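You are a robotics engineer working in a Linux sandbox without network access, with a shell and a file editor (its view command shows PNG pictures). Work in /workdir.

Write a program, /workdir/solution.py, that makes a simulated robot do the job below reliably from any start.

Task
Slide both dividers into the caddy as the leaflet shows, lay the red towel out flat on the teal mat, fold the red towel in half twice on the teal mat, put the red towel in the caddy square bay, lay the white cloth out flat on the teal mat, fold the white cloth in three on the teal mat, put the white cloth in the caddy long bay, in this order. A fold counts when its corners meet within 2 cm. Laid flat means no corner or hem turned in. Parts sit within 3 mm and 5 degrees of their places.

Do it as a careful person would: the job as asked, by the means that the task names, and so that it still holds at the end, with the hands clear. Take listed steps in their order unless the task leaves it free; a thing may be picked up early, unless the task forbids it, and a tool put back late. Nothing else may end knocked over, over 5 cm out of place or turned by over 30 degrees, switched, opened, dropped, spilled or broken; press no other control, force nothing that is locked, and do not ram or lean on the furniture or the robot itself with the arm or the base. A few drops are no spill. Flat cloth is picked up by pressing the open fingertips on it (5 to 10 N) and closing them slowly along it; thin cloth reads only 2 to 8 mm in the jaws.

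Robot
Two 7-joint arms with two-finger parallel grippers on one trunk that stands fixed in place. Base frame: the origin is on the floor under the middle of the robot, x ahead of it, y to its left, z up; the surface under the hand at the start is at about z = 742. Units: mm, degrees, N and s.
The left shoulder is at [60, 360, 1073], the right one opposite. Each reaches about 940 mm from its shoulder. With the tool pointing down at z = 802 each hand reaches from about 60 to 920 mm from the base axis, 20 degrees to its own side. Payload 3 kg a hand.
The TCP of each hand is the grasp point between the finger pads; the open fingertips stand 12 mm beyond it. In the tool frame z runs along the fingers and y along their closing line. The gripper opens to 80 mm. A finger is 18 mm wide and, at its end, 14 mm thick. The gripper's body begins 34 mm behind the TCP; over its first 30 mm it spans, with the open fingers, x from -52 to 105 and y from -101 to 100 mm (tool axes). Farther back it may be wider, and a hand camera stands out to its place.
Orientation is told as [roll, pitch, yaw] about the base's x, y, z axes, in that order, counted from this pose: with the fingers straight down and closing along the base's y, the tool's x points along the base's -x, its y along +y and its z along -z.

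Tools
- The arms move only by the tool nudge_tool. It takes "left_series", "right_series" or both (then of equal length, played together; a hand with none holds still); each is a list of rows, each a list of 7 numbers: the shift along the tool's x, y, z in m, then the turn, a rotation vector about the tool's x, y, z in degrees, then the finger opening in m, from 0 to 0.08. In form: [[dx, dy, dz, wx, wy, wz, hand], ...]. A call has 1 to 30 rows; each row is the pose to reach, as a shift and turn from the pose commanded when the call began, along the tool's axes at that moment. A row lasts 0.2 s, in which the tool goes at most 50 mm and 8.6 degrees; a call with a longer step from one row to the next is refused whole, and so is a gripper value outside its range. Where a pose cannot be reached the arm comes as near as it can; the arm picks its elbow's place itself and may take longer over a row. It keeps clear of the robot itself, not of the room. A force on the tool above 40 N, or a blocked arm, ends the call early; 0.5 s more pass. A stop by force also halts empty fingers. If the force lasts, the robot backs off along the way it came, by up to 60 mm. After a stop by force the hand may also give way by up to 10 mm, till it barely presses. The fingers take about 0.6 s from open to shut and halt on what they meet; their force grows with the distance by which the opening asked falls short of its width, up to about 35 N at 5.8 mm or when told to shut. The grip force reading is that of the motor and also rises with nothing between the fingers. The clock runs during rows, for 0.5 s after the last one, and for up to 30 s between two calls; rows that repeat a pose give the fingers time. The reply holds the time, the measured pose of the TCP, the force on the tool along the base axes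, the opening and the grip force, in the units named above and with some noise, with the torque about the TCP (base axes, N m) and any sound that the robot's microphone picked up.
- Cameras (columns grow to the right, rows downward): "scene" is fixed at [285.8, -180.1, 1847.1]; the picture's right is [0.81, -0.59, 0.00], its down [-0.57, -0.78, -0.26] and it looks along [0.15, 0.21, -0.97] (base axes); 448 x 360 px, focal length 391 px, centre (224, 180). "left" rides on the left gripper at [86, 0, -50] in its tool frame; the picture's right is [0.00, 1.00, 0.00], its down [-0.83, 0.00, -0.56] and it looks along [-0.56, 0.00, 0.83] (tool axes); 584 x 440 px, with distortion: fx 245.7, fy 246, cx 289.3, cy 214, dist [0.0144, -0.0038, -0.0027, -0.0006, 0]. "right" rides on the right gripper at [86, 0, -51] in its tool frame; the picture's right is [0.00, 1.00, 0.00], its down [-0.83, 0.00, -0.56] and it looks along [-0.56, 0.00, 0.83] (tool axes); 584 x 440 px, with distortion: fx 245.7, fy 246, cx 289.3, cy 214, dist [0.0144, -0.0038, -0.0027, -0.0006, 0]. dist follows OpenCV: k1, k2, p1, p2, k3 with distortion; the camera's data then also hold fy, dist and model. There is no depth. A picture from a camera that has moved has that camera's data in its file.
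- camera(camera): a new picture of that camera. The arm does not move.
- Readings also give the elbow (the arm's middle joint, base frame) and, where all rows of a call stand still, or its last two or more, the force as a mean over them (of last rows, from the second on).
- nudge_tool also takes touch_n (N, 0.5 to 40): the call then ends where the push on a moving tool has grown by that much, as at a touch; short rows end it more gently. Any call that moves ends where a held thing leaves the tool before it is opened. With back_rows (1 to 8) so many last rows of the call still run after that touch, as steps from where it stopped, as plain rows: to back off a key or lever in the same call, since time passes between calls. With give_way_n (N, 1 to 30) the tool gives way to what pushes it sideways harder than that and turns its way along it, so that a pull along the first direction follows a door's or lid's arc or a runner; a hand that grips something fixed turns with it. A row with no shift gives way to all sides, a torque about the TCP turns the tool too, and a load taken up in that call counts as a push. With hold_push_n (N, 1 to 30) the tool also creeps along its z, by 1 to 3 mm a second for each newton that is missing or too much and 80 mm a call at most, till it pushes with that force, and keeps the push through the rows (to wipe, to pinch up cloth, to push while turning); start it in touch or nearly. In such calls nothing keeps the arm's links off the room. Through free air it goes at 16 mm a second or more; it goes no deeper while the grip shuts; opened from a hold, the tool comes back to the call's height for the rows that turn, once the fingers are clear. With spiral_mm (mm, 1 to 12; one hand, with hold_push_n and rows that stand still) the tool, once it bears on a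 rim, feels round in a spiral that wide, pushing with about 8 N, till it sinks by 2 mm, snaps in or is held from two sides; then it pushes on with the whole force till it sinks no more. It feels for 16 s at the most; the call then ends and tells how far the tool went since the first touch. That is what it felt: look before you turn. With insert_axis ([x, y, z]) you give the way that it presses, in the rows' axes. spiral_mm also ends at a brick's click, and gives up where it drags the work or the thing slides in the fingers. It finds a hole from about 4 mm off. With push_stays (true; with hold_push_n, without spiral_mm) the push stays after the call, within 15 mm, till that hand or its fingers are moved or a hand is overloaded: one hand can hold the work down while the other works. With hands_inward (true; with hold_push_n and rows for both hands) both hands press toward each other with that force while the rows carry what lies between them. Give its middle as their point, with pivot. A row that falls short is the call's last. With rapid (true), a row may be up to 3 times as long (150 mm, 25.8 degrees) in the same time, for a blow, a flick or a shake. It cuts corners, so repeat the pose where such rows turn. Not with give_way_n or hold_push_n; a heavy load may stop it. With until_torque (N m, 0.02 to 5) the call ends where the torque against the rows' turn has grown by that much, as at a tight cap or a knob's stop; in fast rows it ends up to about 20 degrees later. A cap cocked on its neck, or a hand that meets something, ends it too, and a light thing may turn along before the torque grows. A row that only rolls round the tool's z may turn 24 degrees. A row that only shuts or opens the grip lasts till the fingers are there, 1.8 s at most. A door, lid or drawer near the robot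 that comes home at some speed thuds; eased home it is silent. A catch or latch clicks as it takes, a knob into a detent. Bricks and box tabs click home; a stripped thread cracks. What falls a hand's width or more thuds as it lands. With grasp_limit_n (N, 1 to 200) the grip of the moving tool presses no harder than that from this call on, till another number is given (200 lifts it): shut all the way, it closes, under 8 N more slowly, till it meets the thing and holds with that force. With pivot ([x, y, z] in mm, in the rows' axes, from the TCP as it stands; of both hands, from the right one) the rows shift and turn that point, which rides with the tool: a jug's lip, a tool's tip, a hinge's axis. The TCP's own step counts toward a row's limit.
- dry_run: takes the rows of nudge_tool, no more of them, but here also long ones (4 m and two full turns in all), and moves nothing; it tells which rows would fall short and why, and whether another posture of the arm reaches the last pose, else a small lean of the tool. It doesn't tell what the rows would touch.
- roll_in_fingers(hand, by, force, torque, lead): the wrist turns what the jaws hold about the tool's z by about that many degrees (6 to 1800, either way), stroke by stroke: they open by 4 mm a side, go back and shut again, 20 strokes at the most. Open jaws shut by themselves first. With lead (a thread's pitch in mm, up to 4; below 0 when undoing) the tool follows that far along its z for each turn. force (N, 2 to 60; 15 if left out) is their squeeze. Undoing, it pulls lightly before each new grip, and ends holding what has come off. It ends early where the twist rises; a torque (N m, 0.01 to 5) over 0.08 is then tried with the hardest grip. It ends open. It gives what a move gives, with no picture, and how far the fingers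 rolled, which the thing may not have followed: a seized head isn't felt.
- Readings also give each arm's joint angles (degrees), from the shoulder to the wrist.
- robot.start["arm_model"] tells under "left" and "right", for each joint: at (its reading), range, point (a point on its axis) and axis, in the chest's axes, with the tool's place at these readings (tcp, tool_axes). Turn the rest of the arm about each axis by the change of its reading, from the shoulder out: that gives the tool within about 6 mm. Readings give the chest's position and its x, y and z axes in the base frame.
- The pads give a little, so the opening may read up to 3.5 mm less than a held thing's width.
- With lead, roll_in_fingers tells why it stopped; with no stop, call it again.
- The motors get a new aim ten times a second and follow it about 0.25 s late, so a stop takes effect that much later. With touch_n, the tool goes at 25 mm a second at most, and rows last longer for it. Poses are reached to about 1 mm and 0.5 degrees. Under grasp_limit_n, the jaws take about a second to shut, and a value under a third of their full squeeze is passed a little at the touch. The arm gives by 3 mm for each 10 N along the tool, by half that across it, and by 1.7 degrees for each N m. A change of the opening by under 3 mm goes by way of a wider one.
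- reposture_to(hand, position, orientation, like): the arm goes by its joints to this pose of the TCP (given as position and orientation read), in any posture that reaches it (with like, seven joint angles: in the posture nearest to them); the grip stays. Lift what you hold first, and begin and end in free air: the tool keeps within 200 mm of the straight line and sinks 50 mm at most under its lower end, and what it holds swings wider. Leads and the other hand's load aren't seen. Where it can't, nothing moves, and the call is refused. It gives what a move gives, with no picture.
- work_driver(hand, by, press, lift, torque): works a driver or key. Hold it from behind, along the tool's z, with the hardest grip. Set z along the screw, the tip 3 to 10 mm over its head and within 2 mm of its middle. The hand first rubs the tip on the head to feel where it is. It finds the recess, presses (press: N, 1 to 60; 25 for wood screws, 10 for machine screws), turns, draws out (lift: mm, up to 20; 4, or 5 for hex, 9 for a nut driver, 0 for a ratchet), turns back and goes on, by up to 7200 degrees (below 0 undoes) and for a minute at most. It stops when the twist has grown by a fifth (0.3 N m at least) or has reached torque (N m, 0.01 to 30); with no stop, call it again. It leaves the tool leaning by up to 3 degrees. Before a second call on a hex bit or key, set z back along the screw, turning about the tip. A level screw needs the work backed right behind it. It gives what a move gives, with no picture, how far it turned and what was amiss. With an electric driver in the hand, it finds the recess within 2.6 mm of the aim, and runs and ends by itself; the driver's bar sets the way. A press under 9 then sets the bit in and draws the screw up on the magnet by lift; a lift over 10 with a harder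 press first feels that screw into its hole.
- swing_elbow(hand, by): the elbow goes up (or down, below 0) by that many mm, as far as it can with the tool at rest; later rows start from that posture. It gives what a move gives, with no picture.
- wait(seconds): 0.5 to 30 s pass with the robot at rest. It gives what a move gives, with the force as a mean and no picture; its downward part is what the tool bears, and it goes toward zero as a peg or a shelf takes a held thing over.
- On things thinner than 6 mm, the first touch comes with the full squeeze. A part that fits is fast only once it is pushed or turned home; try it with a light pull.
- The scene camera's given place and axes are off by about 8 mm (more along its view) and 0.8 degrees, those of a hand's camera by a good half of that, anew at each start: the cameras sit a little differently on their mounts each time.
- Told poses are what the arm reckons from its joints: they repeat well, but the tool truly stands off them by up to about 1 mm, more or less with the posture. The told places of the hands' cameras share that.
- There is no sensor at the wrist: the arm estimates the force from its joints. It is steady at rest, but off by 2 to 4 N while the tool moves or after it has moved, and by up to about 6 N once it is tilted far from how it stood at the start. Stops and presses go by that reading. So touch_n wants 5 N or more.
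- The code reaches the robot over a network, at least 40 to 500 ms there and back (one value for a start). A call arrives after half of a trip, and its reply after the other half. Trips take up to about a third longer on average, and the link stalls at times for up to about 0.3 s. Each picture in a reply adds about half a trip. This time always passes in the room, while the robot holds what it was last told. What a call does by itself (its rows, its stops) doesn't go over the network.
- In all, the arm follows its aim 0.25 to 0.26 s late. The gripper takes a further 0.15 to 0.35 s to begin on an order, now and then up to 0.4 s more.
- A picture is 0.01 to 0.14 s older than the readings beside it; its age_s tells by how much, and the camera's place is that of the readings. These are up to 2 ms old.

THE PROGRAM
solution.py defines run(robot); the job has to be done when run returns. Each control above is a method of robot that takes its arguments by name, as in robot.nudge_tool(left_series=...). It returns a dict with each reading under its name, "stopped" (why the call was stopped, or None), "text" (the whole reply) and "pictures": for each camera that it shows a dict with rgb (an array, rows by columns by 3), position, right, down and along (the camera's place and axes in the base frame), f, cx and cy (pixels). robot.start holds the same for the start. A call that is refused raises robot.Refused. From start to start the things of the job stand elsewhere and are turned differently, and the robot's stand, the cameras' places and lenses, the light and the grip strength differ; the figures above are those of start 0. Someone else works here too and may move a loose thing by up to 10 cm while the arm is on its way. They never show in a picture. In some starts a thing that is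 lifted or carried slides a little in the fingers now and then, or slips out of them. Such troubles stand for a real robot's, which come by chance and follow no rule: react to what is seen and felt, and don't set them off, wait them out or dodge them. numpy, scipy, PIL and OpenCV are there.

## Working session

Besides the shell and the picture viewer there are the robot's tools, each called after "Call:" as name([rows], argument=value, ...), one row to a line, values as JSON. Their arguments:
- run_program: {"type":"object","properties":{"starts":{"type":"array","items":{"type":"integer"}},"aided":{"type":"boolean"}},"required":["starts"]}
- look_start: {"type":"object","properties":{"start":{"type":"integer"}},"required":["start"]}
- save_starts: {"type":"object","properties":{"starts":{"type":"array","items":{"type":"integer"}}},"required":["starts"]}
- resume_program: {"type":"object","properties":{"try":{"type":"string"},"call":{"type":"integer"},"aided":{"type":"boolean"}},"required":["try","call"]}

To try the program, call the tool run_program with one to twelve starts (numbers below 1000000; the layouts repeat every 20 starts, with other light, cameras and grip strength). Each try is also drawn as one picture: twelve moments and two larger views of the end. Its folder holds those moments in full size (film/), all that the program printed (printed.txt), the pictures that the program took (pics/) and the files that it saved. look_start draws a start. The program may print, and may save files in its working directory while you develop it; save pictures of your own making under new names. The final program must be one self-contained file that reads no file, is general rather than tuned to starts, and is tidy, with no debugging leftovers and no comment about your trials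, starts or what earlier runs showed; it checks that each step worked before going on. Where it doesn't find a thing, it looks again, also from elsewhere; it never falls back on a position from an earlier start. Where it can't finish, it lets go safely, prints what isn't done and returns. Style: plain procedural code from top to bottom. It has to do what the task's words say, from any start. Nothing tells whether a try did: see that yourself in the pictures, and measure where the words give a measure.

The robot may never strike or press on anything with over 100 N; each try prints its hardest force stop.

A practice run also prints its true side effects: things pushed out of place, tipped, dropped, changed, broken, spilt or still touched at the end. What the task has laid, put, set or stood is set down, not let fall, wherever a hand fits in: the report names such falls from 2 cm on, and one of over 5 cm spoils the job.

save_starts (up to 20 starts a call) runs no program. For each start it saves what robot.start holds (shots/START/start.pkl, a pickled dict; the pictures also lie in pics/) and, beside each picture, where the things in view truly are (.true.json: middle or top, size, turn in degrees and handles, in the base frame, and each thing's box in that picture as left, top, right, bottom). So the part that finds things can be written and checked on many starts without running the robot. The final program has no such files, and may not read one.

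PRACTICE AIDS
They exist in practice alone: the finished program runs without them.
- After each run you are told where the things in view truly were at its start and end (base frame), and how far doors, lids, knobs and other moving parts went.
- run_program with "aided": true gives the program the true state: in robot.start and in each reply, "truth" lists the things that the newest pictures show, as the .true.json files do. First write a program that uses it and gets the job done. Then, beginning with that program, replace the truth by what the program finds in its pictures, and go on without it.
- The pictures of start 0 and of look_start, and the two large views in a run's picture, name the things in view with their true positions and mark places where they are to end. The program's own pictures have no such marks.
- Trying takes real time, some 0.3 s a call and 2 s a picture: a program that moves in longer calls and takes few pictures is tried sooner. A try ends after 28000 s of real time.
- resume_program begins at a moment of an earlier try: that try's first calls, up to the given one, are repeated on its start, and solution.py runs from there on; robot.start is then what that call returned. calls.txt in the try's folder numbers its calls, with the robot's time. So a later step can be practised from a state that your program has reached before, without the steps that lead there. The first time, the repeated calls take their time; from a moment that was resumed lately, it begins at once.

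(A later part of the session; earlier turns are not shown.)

View /workdir/v/a.png

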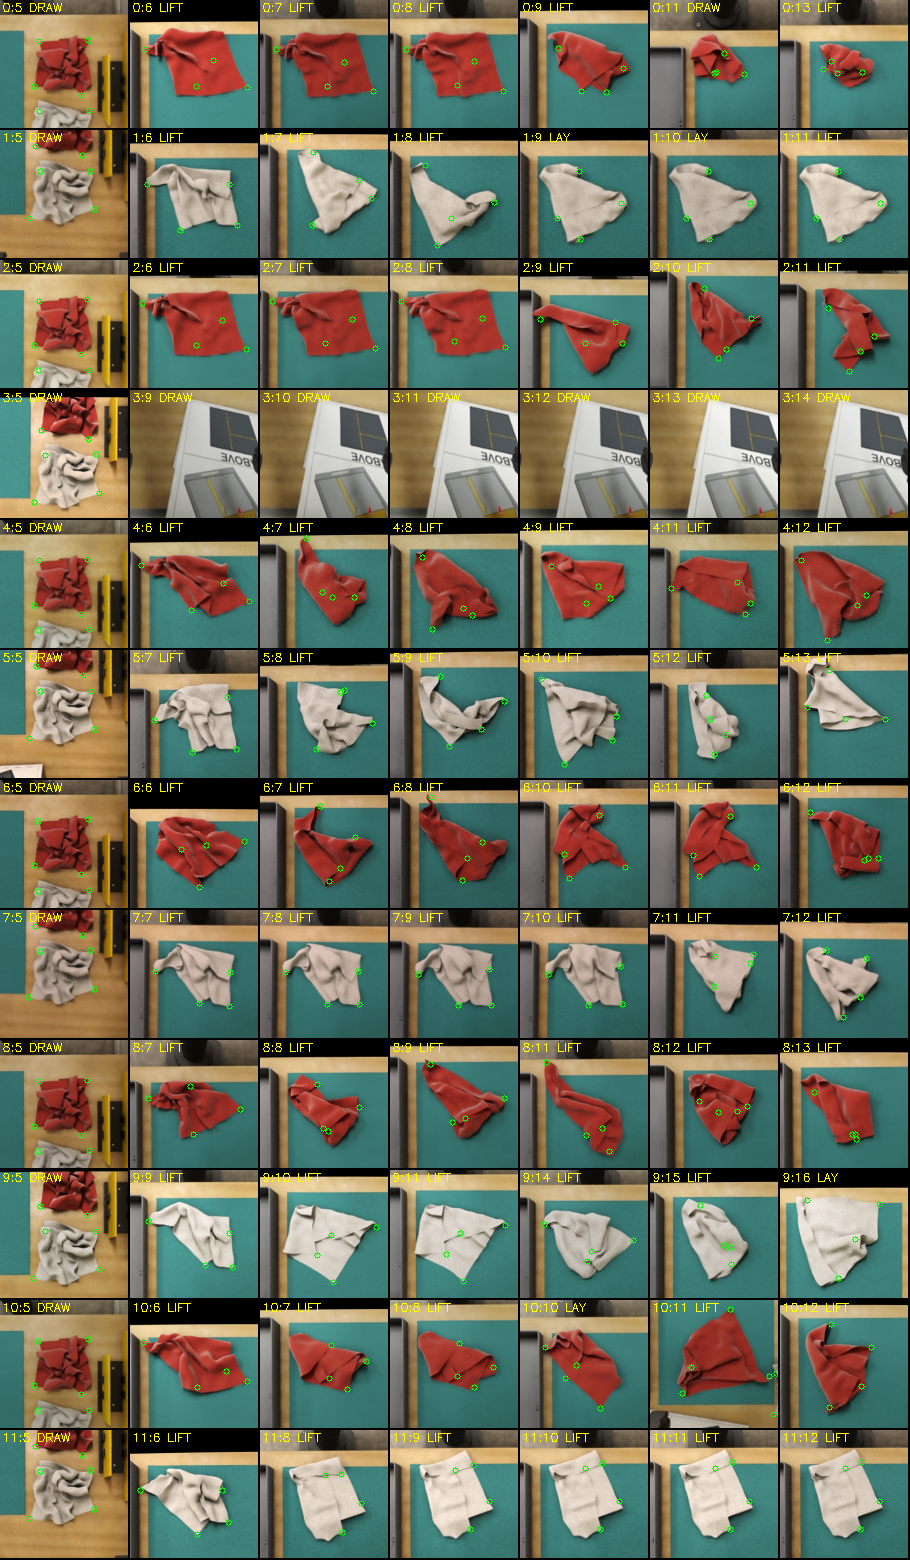

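```bash
cd /workdir/dev; ls -la; wc -l p*.py; cat p00_head.py p10_motion.py
```

```text
total 184
drwxr-xr-x 2 agent agent  4096 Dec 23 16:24 .
drwxr-xr-x 9 agent agent  4096 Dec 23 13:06 ..
-rw-r--r-- 1 agent agent  4109 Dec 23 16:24 dbg.py
-rw-r--r-- 1 agent agent   759 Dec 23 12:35 e1.py
-rw-r--r-- 1 agent agent  1734 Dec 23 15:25 e10.py
-rw-r--r-- 1 agent agent   626 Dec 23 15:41 e11.py
-rw-r--r-- 1 agent agent  1933 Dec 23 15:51 e12.py
-rw-r--r-- 1 agent agent   495 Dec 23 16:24 e13.py
-rw-r--r-- 1 agent agent   645 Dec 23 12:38 e2.py
-rw-r--r-- 1 agent agent  1747 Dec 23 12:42 e3.py
-rw-r--r-- 1 agent agent  1173 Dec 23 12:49 e4.py
-rw-r--r-- 1 agent agent   261 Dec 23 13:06 e5.py
-rw-r--r-- 1 agent agent  4244 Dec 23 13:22 e6.py
-rw-r--r-- 1 agent agent  1225 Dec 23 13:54 e7.py
-rw-r--r-- 1 agent agent   550 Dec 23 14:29 e8.py
-rw-r--r-- 1 agent agent  2293 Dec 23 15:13 e9.py
-rw-r--r-- 1 agent agent  4055 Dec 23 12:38 lib0.py
-rwxr-xr-x 1 agent agent   121 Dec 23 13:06 mk.sh
-rw-r--r-- 1 agent agent   775 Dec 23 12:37 mont.py
-rw-r--r-- 1 agent agent  1531 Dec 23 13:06 off.py
-rw-r--r-- 1 agent agent 13531 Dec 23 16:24 old_p60_a.txt
-rw-r--r-- 1 agent agent  1357 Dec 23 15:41 p00_head.py
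-rw-r--r-- 1 agent agent  6036 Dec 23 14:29 p10_motion.py
-rw-r--r-- 1 agent agent  7878 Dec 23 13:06 p20_vision.py
-rw-r--r-- 1 agent agent  9598 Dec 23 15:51 p30_survey.py
-rw-r--r-- 1 agent agent 15259 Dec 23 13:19 p40_dividers.py
-rw-r--r-- 1 agent agent  4414 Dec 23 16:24 p50_cloth_seeing.py
-rw-r--r-- 1 agent agent 14014 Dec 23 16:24 p60_cloth.py
-rw-r--r-- 1 agent agent  1352 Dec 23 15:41 sheet.py
   38 p00_head.py
  159 p10_motion.py
  157 p20_vision.py
  201 p30_survey.py
  299 p40_dividers.py
   79 p50_cloth_seeing.py
  289 p60_cloth.py
 1222 total
"""Fit the dividers into the caddy, then flatten, fold and stow the towel and the cloth.

Lengths are in mm, angles in degrees, and everything is in the robot's base frame.
"""
import itertools
import math
import re

import cv2
import numpy as np
from scipy import ndimage
from scipy.optimize import least_squares
from scipy.spatial.transform import Rotation

HANDS = ("left", "right")
SIDE = {"left": 1.0, "right": -1.0}
SHOULDER = {"left": np.array([60.0, 360.0]), "right": np.array([60.0, -360.0])}
REACH = 795.0                      # level reach from a shoulder with the tool pointing down
TIP = 12.0                         # the fingertips stand this far beyond the TCP
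CAMERA_AT = np.array([86.0, 0.0, -50.0])
UP = np.array([0.0, 0.0, 1.0])

SURFACE = 742.0                    # about the height of the work surface, until it is measured
MAT_SIZE = (340.0, 320.0)
MAT_THICKNESS = 2.0
MAT_TINT = np.array([0.477, 1.0, 0.951])
CADDY_SIZE, CADDY_HEIGHT, CADDY_WALL = 304.0, 40.0, 4.0
LONG_SLOT, SHORT_SLOT = -24.0, 45.0        # how far the slots lie from the caddy's middle, in its own axes
DIVIDER_LENGTH = {"long": 294.0, "short": 168.0}
DIVIDER_HEIGHT, DIVIDER_THICKNESS = 50.0, 4.0
CLOTH_SIDE = 250.0
CLOTH_NAME = {"red": "red towel", "white": "white cloth"}

STATE = {}


class Trouble(Exception):
    """A step did not come out as it should."""


# ---------------------------------------------------------------- moving the hands

def turned(yaw=0.0, pitch=0.0, roll=0.0):
    """Tool axes for these angles, counted from the pose with the fingers straight down."""
    return Rotation.from_euler("xyz", [roll, pitch, yaw], degrees=True).as_matrix() @ np.diag([-1.0, 1.0, -1.0])


def unit(vector):
    return np.asarray(vector, float) / max(np.linalg.norm(vector), 1e-9)


def heading(vector):
    return math.degrees(math.atan2(vector[1], vector[0]))


def towards(angle):
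    return np.array([math.cos(math.radians(angle)), math.sin(math.radians(angle))])


def across(vector):
    """The level vector turned a quarter turn to the left."""
    return np.array([-vector[1], vector[0]])


def wrapped(angle, middle=0.0, period=360.0):
    return (angle - middle + period / 2) % period - period / 2 + middle


def at(xy, z):
    return np.array([xy[0], xy[1], z], float)


def other(hand):
    return "right" if hand == "left" else "left"


def stretch_to(hand, point):
    return np.linalg.norm(np.asarray(point)[:2] - SHOULDER[hand])


def nearer_hand(point):
    return min(HANDS, key=lambda hand: stretch_to(hand, point))


def position(hand):
    return np.array(STATE["reading"][hand + "_position"], float)


def axes(hand):
    roll, pitch, yaw = STATE["reading"][hand + "_orientation"]
    return turned(yaw, pitch, roll)


def force(hand):
    return np.array(STATE["reading"][hand + "_wrist_force"], float)


def opening(hand):
    return STATE["reading"][hand + "_grip_width"]


def holding(hand):
    return STATE["grip"][hand] == 0 and opening(hand) > 0.8


def play(paths, **options):
    """Run each hand through its list of (position, axes, opening); returns why it stopped, or None."""
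    count = max(len(path) for path in paths.values())
    for first in range(0, count, 30):
        series = {}
        for hand, path in paths.items():
            origin, frame = position(hand), axes(hand)
            part = (list(path) + [path[-1]] * (count - len(path)))[first:first + 30]
            series[hand + "_series"] = [
                [float(v) for v in (*(frame.T @ (place - origin) / 1000),
                                    *Rotation.from_matrix(frame.T @ pose).as_rotvec(degrees=True),
                                    min(grip, 80.0) / 1000)]
                for place, pose, grip in part]
            STATE["grip"][hand] = part[-1][2]
        STATE["reading"] = STATE["robot"].nudge_tool(**series, **options)
        if STATE["reading"]["stopped"]:
            return STATE["reading"]["stopped"]
    return None


def yaw_and_lean(hand, pose):
    """Split tool axes into a turn about the vertical, within the wrist's range, and the lean that remains."""
    x, y, z, w = Rotation.from_matrix(pose @ turned().T).as_quat()
    yaw = wrapped(2 * math.degrees(math.atan2(z, w)), -70 * SIDE[hand])
    return yaw, Rotation.from_matrix(turned(yaw).T @ pose).as_rotvec(degrees=True)


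def route(goals, step, rest):
    """Paths that take the hands through their waypoints together, with a soft start and end.

    goals maps a hand to a waypoint (position, axes, opening) or to a list of them; None keeps a value.
    """
    tracks = {}
    for hand, points in goals.items():
        place, pose, grip = position(hand), axes(hand), STATE["grip"][hand]
        track = [np.hstack([place, *yaw_and_lean(hand, pose), grip])]
        for point in points if isinstance(points, list) else [points]:
            point = tuple(point) + (None,) * (3 - len(point))
            place, pose, grip = (old if new is None else new for old, new in zip((place, pose, grip), point))
            track.append(np.hstack([place, *yaw_and_lean(hand, pose), grip]))
        tracks[hand] = np.array(track)
    legs = np.max([np.maximum(np.linalg.norm(np.diff(t[:, :3], axis=0), axis=1) / step,
                              np.hypot(np.diff(t[:, 3]), np.linalg.norm(np.diff(t[:, 4:7], axis=0), axis=1)) / 7.2)
                   for t in tracks.values()], axis=0) + 1e-3
    marks = np.concatenate([[0.0], np.cumsum(legs)])
    strides = np.ones(math.ceil(marks[-1]) + 1)
    strides[[0, -1]] = 0.5
    moments = np.concatenate([np.cumsum(strides) / strides.sum() * marks[-1], [marks[-1]] * rest])
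    paths = {}
    for hand, track in tracks.items():
        rows = np.column_stack([np.interp(moments, marks, track[:, k]) for k in range(7)])
        grips = track[np.clip(np.searchsorted(marks, moments), 1, len(marks) - 1), 7]
        paths[hand] = [(row[:3], turned(row[3]) @ Rotation.from_rotvec(row[4:], degrees=True).as_matrix(), grip)
                       for row, grip in zip(rows, grips)]
    return paths


def move(goals, step=42.0, rest=0, **options):
    return play(route(goals, step, rest), **options)


def go(goals, **options):
    """Move through free air, and make sure that the hands got there."""
    for _ in range(2):
        why = move(goals, **options)
        if why:
            raise Trouble(why)
        goals = {hand: points[-1] if isinstance(points, list) else points for hand, points in goals.items()}
        if all(np.linalg.norm(position(hand) - point[0]) < 8 for hand, point in goals.items()):
            return
    raise Trouble("a hand did not get to its place")


def settle(hand, place, pose):
    """Bring a hand to a pose as exactly as the arm allows."""
    for _ in range(4):
        why = move({hand: (place, pose)}, step=15.0, rest=1)
        if why:
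            raise Trouble(why)
        if np.linalg.norm(position(hand) - place) < 0.35 and Rotation.from_matrix(axes(hand).T @ pose).magnitude() < 0.003:
            return


def set_grip(grips, rows=1):
    """Open or shut the fingers with the hands at rest."""
    return play({hand: [(position(hand), axes(hand), grip)] * rows for hand, grip in grips.items()})


def camera_pose(spot, yaw=0.0, pitch=20.0, roll=0.0):
    """The waypoint that brings a hand's camera to the spot."""
    pose = turned(yaw, pitch, roll)
    return np.asarray(spot, float) - pose @ CAMERA_AT, pose
```

```bash
cd /workdir/dev; cat p50_cloth_seeing.py p60_cloth.py
```

```text
# ---------------------------------------------------------------- seeing cloth

def white_mask(chart):
    """What is pale and colourless on the bench, leaving out the caddy and whatever stands behind the mat."""
    grey = colour_mask(chart["rgb"], "grey")
    coloured = ndimage.binary_opening(~grey & chart["seen"] & (chart["rgb"].sum(axis=-1) > 90), iterations=4)
    if not coloured.any():
        return coloured
    bench = np.zeros(grey.shape, np.uint8)
    cv2.fillConvexPoly(bench, cv2.convexHull(np.argwhere(blobs(coloured, 1)[0])[:, ::-1].astype(np.int32)), 1)
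    size = CADDY_SIZE + 6
    for box in (box_corners(STATE["caddy"]["middle"], STATE["caddy"]["angle"], size, size, 0),
                box_corners(on_mat(MAT_SIZE[0] / 2 + 208, 0), mat_heading(), 400, MAT_SIZE[1], 0)):
        cv2.fillConvexPoly(bench, np.int32((box[:, :2] - chart["origin"]) / chart["grain"])[:, ::-1], 0)
    return grey & (bench > 0) & (chart["rgb"][..., 1] > 0.7 * np.median(chart["rgb"][coloured, 1]))


def spot_cloth(view, colour, z):
    """The cloth's outline, and whether the picture shows all of it."""
    chart = plan(view, z, view["place"], 380)
    mask = colour_mask(chart["rgb"], "red") if colour == "red" else white_mask(chart)
    mask = ndimage.binary_opening(mask & chart["seen"], iterations=2)
    hidden = ~ndimage.binary_erosion(chart["seen"], iterations=3)
    found = []
    for part in blobs(mask, 6000)[:4]:
        border = resampled(outline(chart, part))
        if box_round(border)[2] < 1.55 * CLOTH_SIDE and box_round(border)[3] > 45:
            found.append((border, not (part & hidden).any()))
    return max(found, key=lambda each: each[1]) if found else None


def see_cloth(colour, near):
    """Look down on the cloth, which is thought to lie near this point, and give its outline."""
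    z = STATE["mat"]["z"] + 2
    for _ in range(4):
        hand = "left" if near[1] > -170 else "right"
        stand_aside(other(hand))
        found = spot_cloth(look_down(hand, np.minimum(near + [5, 0], [650, 440]), 360), colour, z)
        border, whole = found or search(lambda view: spot_cloth(view, colour, z), CLOTH_NAME[colour])
        was, near = near, (border.min(axis=0) + border.max(axis=0)) / 2
        if found and whole and np.linalg.norm(near - was) < 110:
            return border
    raise Trouble(f"the {CLOTH_NAME[colour]} is not seen whole")


def resampled(border, spacing=1.0):
    """A closed line, smoothed and with evenly spaced points."""
    border = ndimage.gaussian_filter1d(border.astype(float), 1.2, axis=0, mode="wrap")
    loop = np.vstack([border, border[:1]])
    run = np.concatenate([[0.0], np.cumsum(np.linalg.norm(np.diff(loop, axis=0), axis=1))])
    marks = np.arange(0, run[-1], spacing)
    return np.column_stack([np.interp(marks, run, loop[:, k]) for k in (0, 1)])


def corners_of(border):
    """The tips of an outline, in order round it, each with the two edges that leave it and a mark for how like a true corner it is."""
    count = len(border)
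    ahead, behind = np.roll(border, -14, axis=0) - border, border - np.roll(border, 14, axis=0)
    bend = np.degrees(np.arctan2(behind[:, 0] * ahead[:, 1] - behind[:, 1] * ahead[:, 0], np.sum(ahead * behind, axis=1)))
    corners = []
    for k in np.flatnonzero((bend > 42) & (bend == ndimage.maximum_filter1d(bend, 25, mode="wrap"))):
        edges, waviness = [], 0.0
        for way in (1, -1):
            points = border[(k + way * np.arange(4, 30)) % count]
            direction = np.linalg.svd(points - points.mean(axis=0), full_matrices=False)[2][0]
            direction *= np.sign(direction @ (points[-1] - points[0]))
            edges.append((points.mean(axis=0), direction))
            waviness += np.std((points - points.mean(axis=0)) @ across(direction))
        angle = (heading(edges[1][1]) - heading(edges[0][1])) % 360
        tip, bluntness = border[k], 10.0
        if 30 < angle < 140:
            meeting = edges[0][0] + edges[0][1] * np.linalg.solve(np.column_stack([edges[0][1], -edges[1][1]]), edges[1][0] - edges[0][0])[0]
            bluntness = np.linalg.norm(meeting - tip)
            tip = meeting if bluntness < 4 else tip
        flaw = abs(angle - 88) / 25 + waviness / 1.5 + max(bluntness - 2, 0) / 4
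        corners.append({"tip": tip, "index": k, "angle": angle, "inward": towards(heading(edges[0][1]) + angle / 2), "flaw": flaw})
    return corners


# ---------------------------------------------------------------- handling cloth
TUNE = dict(push=7, rows=10, wide=44.0, back=8, lean=0, free=0, rounds=6, rub=6)


def over_mat(xy, height):
    """The place for the TCP that has the fingertips this high over the mat's level."""
    return at(xy, STATE["mat"]["z"] + TIP + height)


def work_place():
    """The middle of a cloth that is laid out: a little to the left, which keeps the right hand off the caddy."""
    return on_mat(-5, 18)


def easy_yaw(hand, closing):
    """The yaw, easiest on the wrist, that has the fingers close along this direction."""
    return wrapped(heading(closing) + 90, -45 * SIDE[hand], 180)


def upright(hand, yaw):
    """Tool axes for work on the mat, with the camera lifted a little so that it clears the caddy."""
    return turned(yaw, 7.0 if hand == "right" else TUNE["lean"])


def touch_down(spots, wide):
    """Bring the fingertips to just over the cloth; spots maps a hand to its point and yaw."""
    go({hand: [(at(position(hand), max(position(hand)[2], over_mat(xy, 90)[2])),), (over_mat(xy, 90), upright(hand, yaw), wide),
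               (over_mat(xy, 32),)] for hand, (xy, yaw) in spots.items()}, rest=1)
    move({hand: (over_mat(xy, 8), upright(hand, yaw)) for hand, (xy, yaw) in spots.items()}, step=5.0, touch_n=12)


def press_through(rows, push):
    """Keep the fingertips pressed on the cloth through these rows of (point, opening), more lightly after a jolt."""
    poses = {hand: axes(hand) for hand in rows}
    for _ in range(5):
        why = play({hand: [(at(xy, position(hand)[2]), poses[hand], grip) for xy, grip in each[:1] * 5 + each]
                    for hand, each in rows.items()}, hold_push_n=push)
        if not why:
            return
        show("JOLT", list(rows))  #D
        row = re.search(r"row (\d+)", why)
        done = max(int(row.group(1)) - 7, 0) if row else 0
        rows = {hand: each[min(done, len(each) - 1):] for hand, each in rows.items()}
        push = max(push - 1.5, 3.0)


def pinch(spots, wide):
    """Press the open fingertips on the cloth and close them slowly along it; spots maps a hand to its point and yaw."""
    touch_down(spots, wide)
    press_through({hand: [(xy, grip) for grip in [*np.linspace(wide, 0, TUNE["rows"] + 1), 0.0]] for hand, (xy, _) in spots.items()},
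                  TUNE["push"])
    set_grip({hand: 0.0 for hand in spots})
    show("pinched", list(spots))  #D
    move({hand: (position(hand) + 10 * UP, None, 0.0) for hand in spots}, step=5.0, rest=2)
    log("raised", *[opening(hand) for hand in spots])  #D
    if not all(holding(hand) for hand in spots):
        move({hand: (position(hand) - 6 * UP,) for hand in spots}, step=5.0)
        release(spots)
        raise Trouble("the fingers did not catch the cloth")


def stroke(lines):
    """Press the shut fingertips on the cloth and slide it along; lines maps a hand to its start, end and yaw."""
    touch_down({hand: (start, yaw) for hand, (start, _, yaw) in lines.items()}, 0.0)
    count = int(np.clip(max(np.linalg.norm(end - start) for start, end, _ in lines.values()) / 6, 4, 22))
    press_through({hand: [(start + (end - start) * share, 0.0) for share in [*np.linspace(0, 1, count + 1), 1]]
                   for hand, (start, end, _) in lines.items()}, TUNE["rub"])
    show("stroked", list(lines))  #D
    move({hand: (position(hand) + 60 * UP,) for hand in lines}, step=20.0)


def carry(goals, step=24.0, rest=0):
    """Move with cloth in the fingers."""
    paths = route(goals, step, rest)
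    for _ in range(3):
        why = play(paths)
        if not all(holding(hand) for hand in goals):
            raise Trouble("the cloth slipped out of the fingers")
        if not why:
            return
        show("carry stopped")  #D
        reached = int(np.argmin(sum(np.linalg.norm([row[0] - position(hand) for row in path], axis=1) for hand, path in paths.items())))
        paths = {hand: path[reached:] for hand, path in paths.items()}
    raise Trouble(why)


def release(hands, wide=40.0):
    """Open the fingers and draw them up out of the cloth."""
    play({hand: [(position(hand), axes(hand), wide)] * 2 + [(position(hand) + rise * UP, axes(hand), wide) for rise in (4, 12, 28, 55)]
          for hand in hands})


def side_by_side(middle, gap, height, turn):
    """Waypoints for both hands, this far apart about a point, with their cameras outward."""
    return {hand: (over_mat(middle + SIDE[hand] * gap / 2 * across(towards(turn)), height), upright(hand, turn - 90 * SIDE[hand]))
            for hand in HANDS}


def together(*steps):
    return {hand: [step[hand] for step in steps] for hand in HANDS}


def hands_gap():
    return np.linalg.norm(position("left") - position("right"))


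def pinch_spot(border, tip, closing, wide):
    """The spot nearest to a tip of the outline at which both open fingertips stand on the cloth, or None."""
    shape = border.astype(np.float32)
    feet = [a * (wide / 2 + 13) * closing + b * 10 * across(closing) for a in (-1, 1) for b in (-1, 1)]
    shifts = np.array(list(itertools.product(np.arange(-66, 67, 3.0), repeat=2)))
    for shift in shifts[np.argsort(np.linalg.norm(shifts, axis=1))]:
        if all(cv2.pointPolygonTest(shape, tuple(tip + shift + foot), False) > 0 for foot in feet):
            return tip + shift
    return None


def trail(border, corner, height):
    """Pinch the cloth near a corner and trail it slantwise across the mat, which opens out its far end."""
    closing = across(corner["inward"])
    spot = pinch_spot(border, corner["tip"], closing, TUNE["wide"])
    if spot is None:
        spot = (corner["tip"] + border.mean(axis=0)) / 2
    hand = "left" if spot[1] > 60 else "right"
    stand_aside(other(hand))
    pinch({hand: (spot, easy_yaw(hand, closing))}, TUNE["wide"])
    start, end = on_mat(85, 55), on_mat(-135, -125)
    if height > 100:
        start = on_mat(100, 110)
    carry({hand: [(over_mat(spot + 25 * unit(start - spot), height),), (over_mat(start, height),), (over_mat(end + [20, 20], 26),),
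                  (over_mat(end, 8),)]}, rest=1)
    release([hand])
    return work_place()


def lay_out(hem):
    """Lift the cloth by the two corners of a hem, draw the hem straight, and trail the cloth onto the mat."""
    turn = hem["turn"]
    pinch({hand: (hem[hand], turn - 90 * SIDE[hand]) for hand in HANDS}, TUNE["wide"])
    way = -towards(mat_heading()) * np.sign(hem["inward"] @ towards(turn))
    end = work_place() + (CLOTH_SIDE / 2 - TUNE["wide"]) * way
    start, gap, held = end - 255 * way, hands_gap(), (hem["left"] + hem["right"]) / 2
    carry(together(*[side_by_side(held + (start - held) * share, gap, 90 + 155 * share, turn + (mat_heading() - turn) * share)
                     for share in np.linspace(0, 1, 5)]), step=30.0)
    move(side_by_side(start, CLOTH_SIDE - 10, 245, mat_heading()), step=4.0, touch_n=6)
    gap = hands_gap() - 7
    log("gap", gap)  #D
    steps = [(-245, 240), (-25, 40)] + ([(TUNE["back"], 24), (0, 5)] if TUNE["free"] != 2 else [(10, 30)])
    carry(together(*[side_by_side(end + ahead * way, gap, height, mat_heading()) for ahead, height in steps]), step=22.0, rest=1)
    shot("left", "laid%d" % STATE["reading"]["time"])  #D
    if TUNE["free"] == 1:
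        set_grip({hand: 16.0 for hand in HANDS}, 2)
        press_through({hand: [(position(hand)[:2] + 16 * share * way, 16 + 40 * share) for share in [*np.linspace(0, 1, 8), 1, 1]]
                       for hand in HANDS}, 5)
        release(HANDS, 56.0)
    else:
        release(HANDS, 50.0)
    return work_place()


def best_hem(border, corners):
    """The two corners most likely to be the ends of one hem that both hands can take, with a mark for how doubtful that is."""
    hems = []
    for first, second in itertools.permutations(corners, 2):
        chord = second["tip"] - first["tip"]
        length, inward = np.linalg.norm(chord), across(unit(chord))
        turn = wrapped(heading(chord) - 90, 32, 180)
        if not 0.76 * CLOTH_SIDE < length < 1.1 * CLOTH_SIDE or not -50 < turn < 115:
            continue
        between = np.roll(border, -first["index"], axis=0)[:(second["index"] - first["index"]) % len(border)]
        bulge = (between - first["tip"]) @ inward
        doubt = (first["flaw"] + second["flaw"] + abs(length - CLOTH_SIDE) / 25 + max(-bulge.min() - 4, 0) / 8
                 + max(bulge.max() - 12, 0) / 20 + abs(turn) / 120 + (inward @ towards(turn) > 0) * 0.6)
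        if doubt > 9:
            continue
        tips = sorted((first["tip"], second["tip"]), key=lambda tip: -tip @ across(towards(turn)))
        spots = {hand: pinch_spot(border, tip, inward, TUNE["wide"]) for hand, tip in zip(HANDS, tips)}
        if any(spot is None or stretch_to(hand, spot) > REACH - 15 or not -165 < (spot - on_mat(0, 0)) @ towards(mat_heading()) < 125
               for hand, spot in spots.items()) or np.linalg.norm(spots["left"] - spots["right"]) < 170:
            continue
        doubt += sum(max(np.linalg.norm(spots[hand] - tip) - 42, 0) for hand, tip in zip(HANDS, tips)) / 15
        hems.append(dict(spots, turn=turn, inward=inward, doubt=doubt))
    return min(hems, key=lambda hem: hem["doubt"], default=None)


def box_of(border):
    """The least rectangle round an outline, and how far its worst corner is from the outline."""
    middle, angle, length, width = box_round(border)
    gaps = [np.linalg.norm(border - corner[:2], axis=1).min() for corner in box_corners(middle, angle, length, width, 0)]
    return {"middle": middle, "angle": angle, "length": length, "width": width, "gap": max(gaps),
            "area": cv2.contourArea(border.astype(np.float32))}


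def lies_flat(border):
    box = box_of(border)
    return box["width"] > CLOTH_SIDE - 9 and box["gap"] < 12 and box["area"] > 0.94 * CLOTH_SIDE ** 2


def smooth(border, side):
    """Stroke the two corners of the far hem (side 1) or the near hem (side -1) outward."""
    box = box_of(border)
    turn = wrapped(box["angle"], mat_heading(), 90)
    lines = {}
    for hand in HANDS:
        ahead, aside = side * towards(turn), SIDE[hand] * across(towards(turn))
        tip = border[np.argmax(border @ (ahead + aside))]
        start = tip - 12 * ahead - 16 * aside
        lines[hand] = (start, start + 15 * ahead + 6 * aside, turn - 90 * SIDE[hand])
    stroke(lines)


def flatten(colour, near):
    smoothed = 0
    for _ in range(TUNE["rounds"]):
        border = see_cloth(colour, near)
        near, box, corners = border.mean(axis=0), box_of(border), corners_of(border)
        dcloth(colour, border)  #D
        away = np.linalg.norm(near - work_place())
        if lies_flat(border) and away < 35:
            return border
        hem = best_hem(border, corners)
        try:
            if away < 50 and box["area"] > 0.85 * CLOTH_SIDE ** 2 and box["gap"] < 24 and smoothed < 2:
                log("TAUT")  #D
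                smooth(border, (1, -1)[smoothed])
                smoothed += 1
            elif away > 170:
                corner = max(corners, key=lambda corner: corner["tip"] @ towards(mat_heading() - 50) - 6 * corner["flaw"])
                log("DRAW", corner["tip"], corner["flaw"])  #D
                near = trail(border, corner, 28)
            elif hem and hem["doubt"] < 6:
                log("LAY", *hem.values())  #D
                near, smoothed = lay_out(hem), 0
            else:
                corner = min(corners, key=lambda corner: corner["flaw"])
                log("LIFT", corner["tip"], corner["flaw"])  #D
                near = trail(border, corner, 180)
        except Trouble as trouble:
            print(f"{CLOTH_NAME[colour]}: {trouble}")
            log("TROUBLE", trouble); show()  #D
            let_go()
    raise Trouble(f"the {CLOTH_NAME[colour]} does not lie flat")


def crease_spots(box, ahead):
    """Where the hands pinch a square cloth at its two sides, this far ahead of its middle."""
    turn = wrapped(box["angle"], 0, 90)
    middle = box["middle"] + ahead * towards(turn)
    return {hand: (middle + SIDE[hand] * (CLOTH_SIDE / 2 - 18) * across(towards(turn)), turn - 90 * SIDE[hand]) for hand in HANDS}, turn


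def fold_in_half(box):
    """Lift the cloth along its middle until both halves hang, and trail it back onto the mat."""
    spots, turn = crease_spots(box, 0)
    pinch(spots, TUNE["wide"])
    way = towards(mat_heading())
    gap, end = hands_gap() + 2, work_place() + 70 * way
    carry(together(side_by_side(box["middle"], gap, 70, turn), side_by_side(end - 175 * way, gap, 135, mat_heading())))
    carry(together(*[side_by_side(end + ahead * way, gap, height, mat_heading()) for ahead, height in ((-165, 130), (-20, 16), (0, 6))]),
          step=18.0, rest=1)
    release(HANDS)
    return end - 50 * way


def fold_across(box):
    """Fold the doubled cloth again, lifting it by its middle with one hand."""
    along = towards(wrapped(box["angle"], 90, 180))
    stand_aside("left")
    pinch({"right": (box["middle"], easy_yaw("right", along))}, TUNE["wide"] + 10)
    way, end = -across(towards(mat_heading())), on_mat(0, -40)
    carry({"right": [(over_mat(box["middle"], 80),), (over_mat(end - 175 * way, 140), turned(easy_yaw("right", way)))]})
    shot("scene", "hang%d" % STATE["reading"]["time"])  #D
    carry({"right": [(over_mat(end + ahead * way, height),) for ahead, height in ((-165, 135), (-20, 20), (0, 9))]}, step=18.0, rest=1)
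    release(["right"])
    return end - 50 * way


def fold_in_three(box):
    """Pinch the cloth a third of the way in and draw that crease over to the opposite hem."""
    spots, turn = crease_spots(box, CLOTH_SIDE / 6)
    pinch(spots, TUNE["wide"])
    gap, way = hands_gap() + 2, -towards(turn)
    end = box["middle"] + (CLOTH_SIDE / 2 - 20) * way
    carry(together(*[side_by_side(end + ahead * way, gap, height, turn) for ahead, height in ((-130, 30), (-75, 42), (-25, 24), (0, 7))]),
          step=16.0, rest=1)
    release(HANDS)
    return end - 30 * way
```

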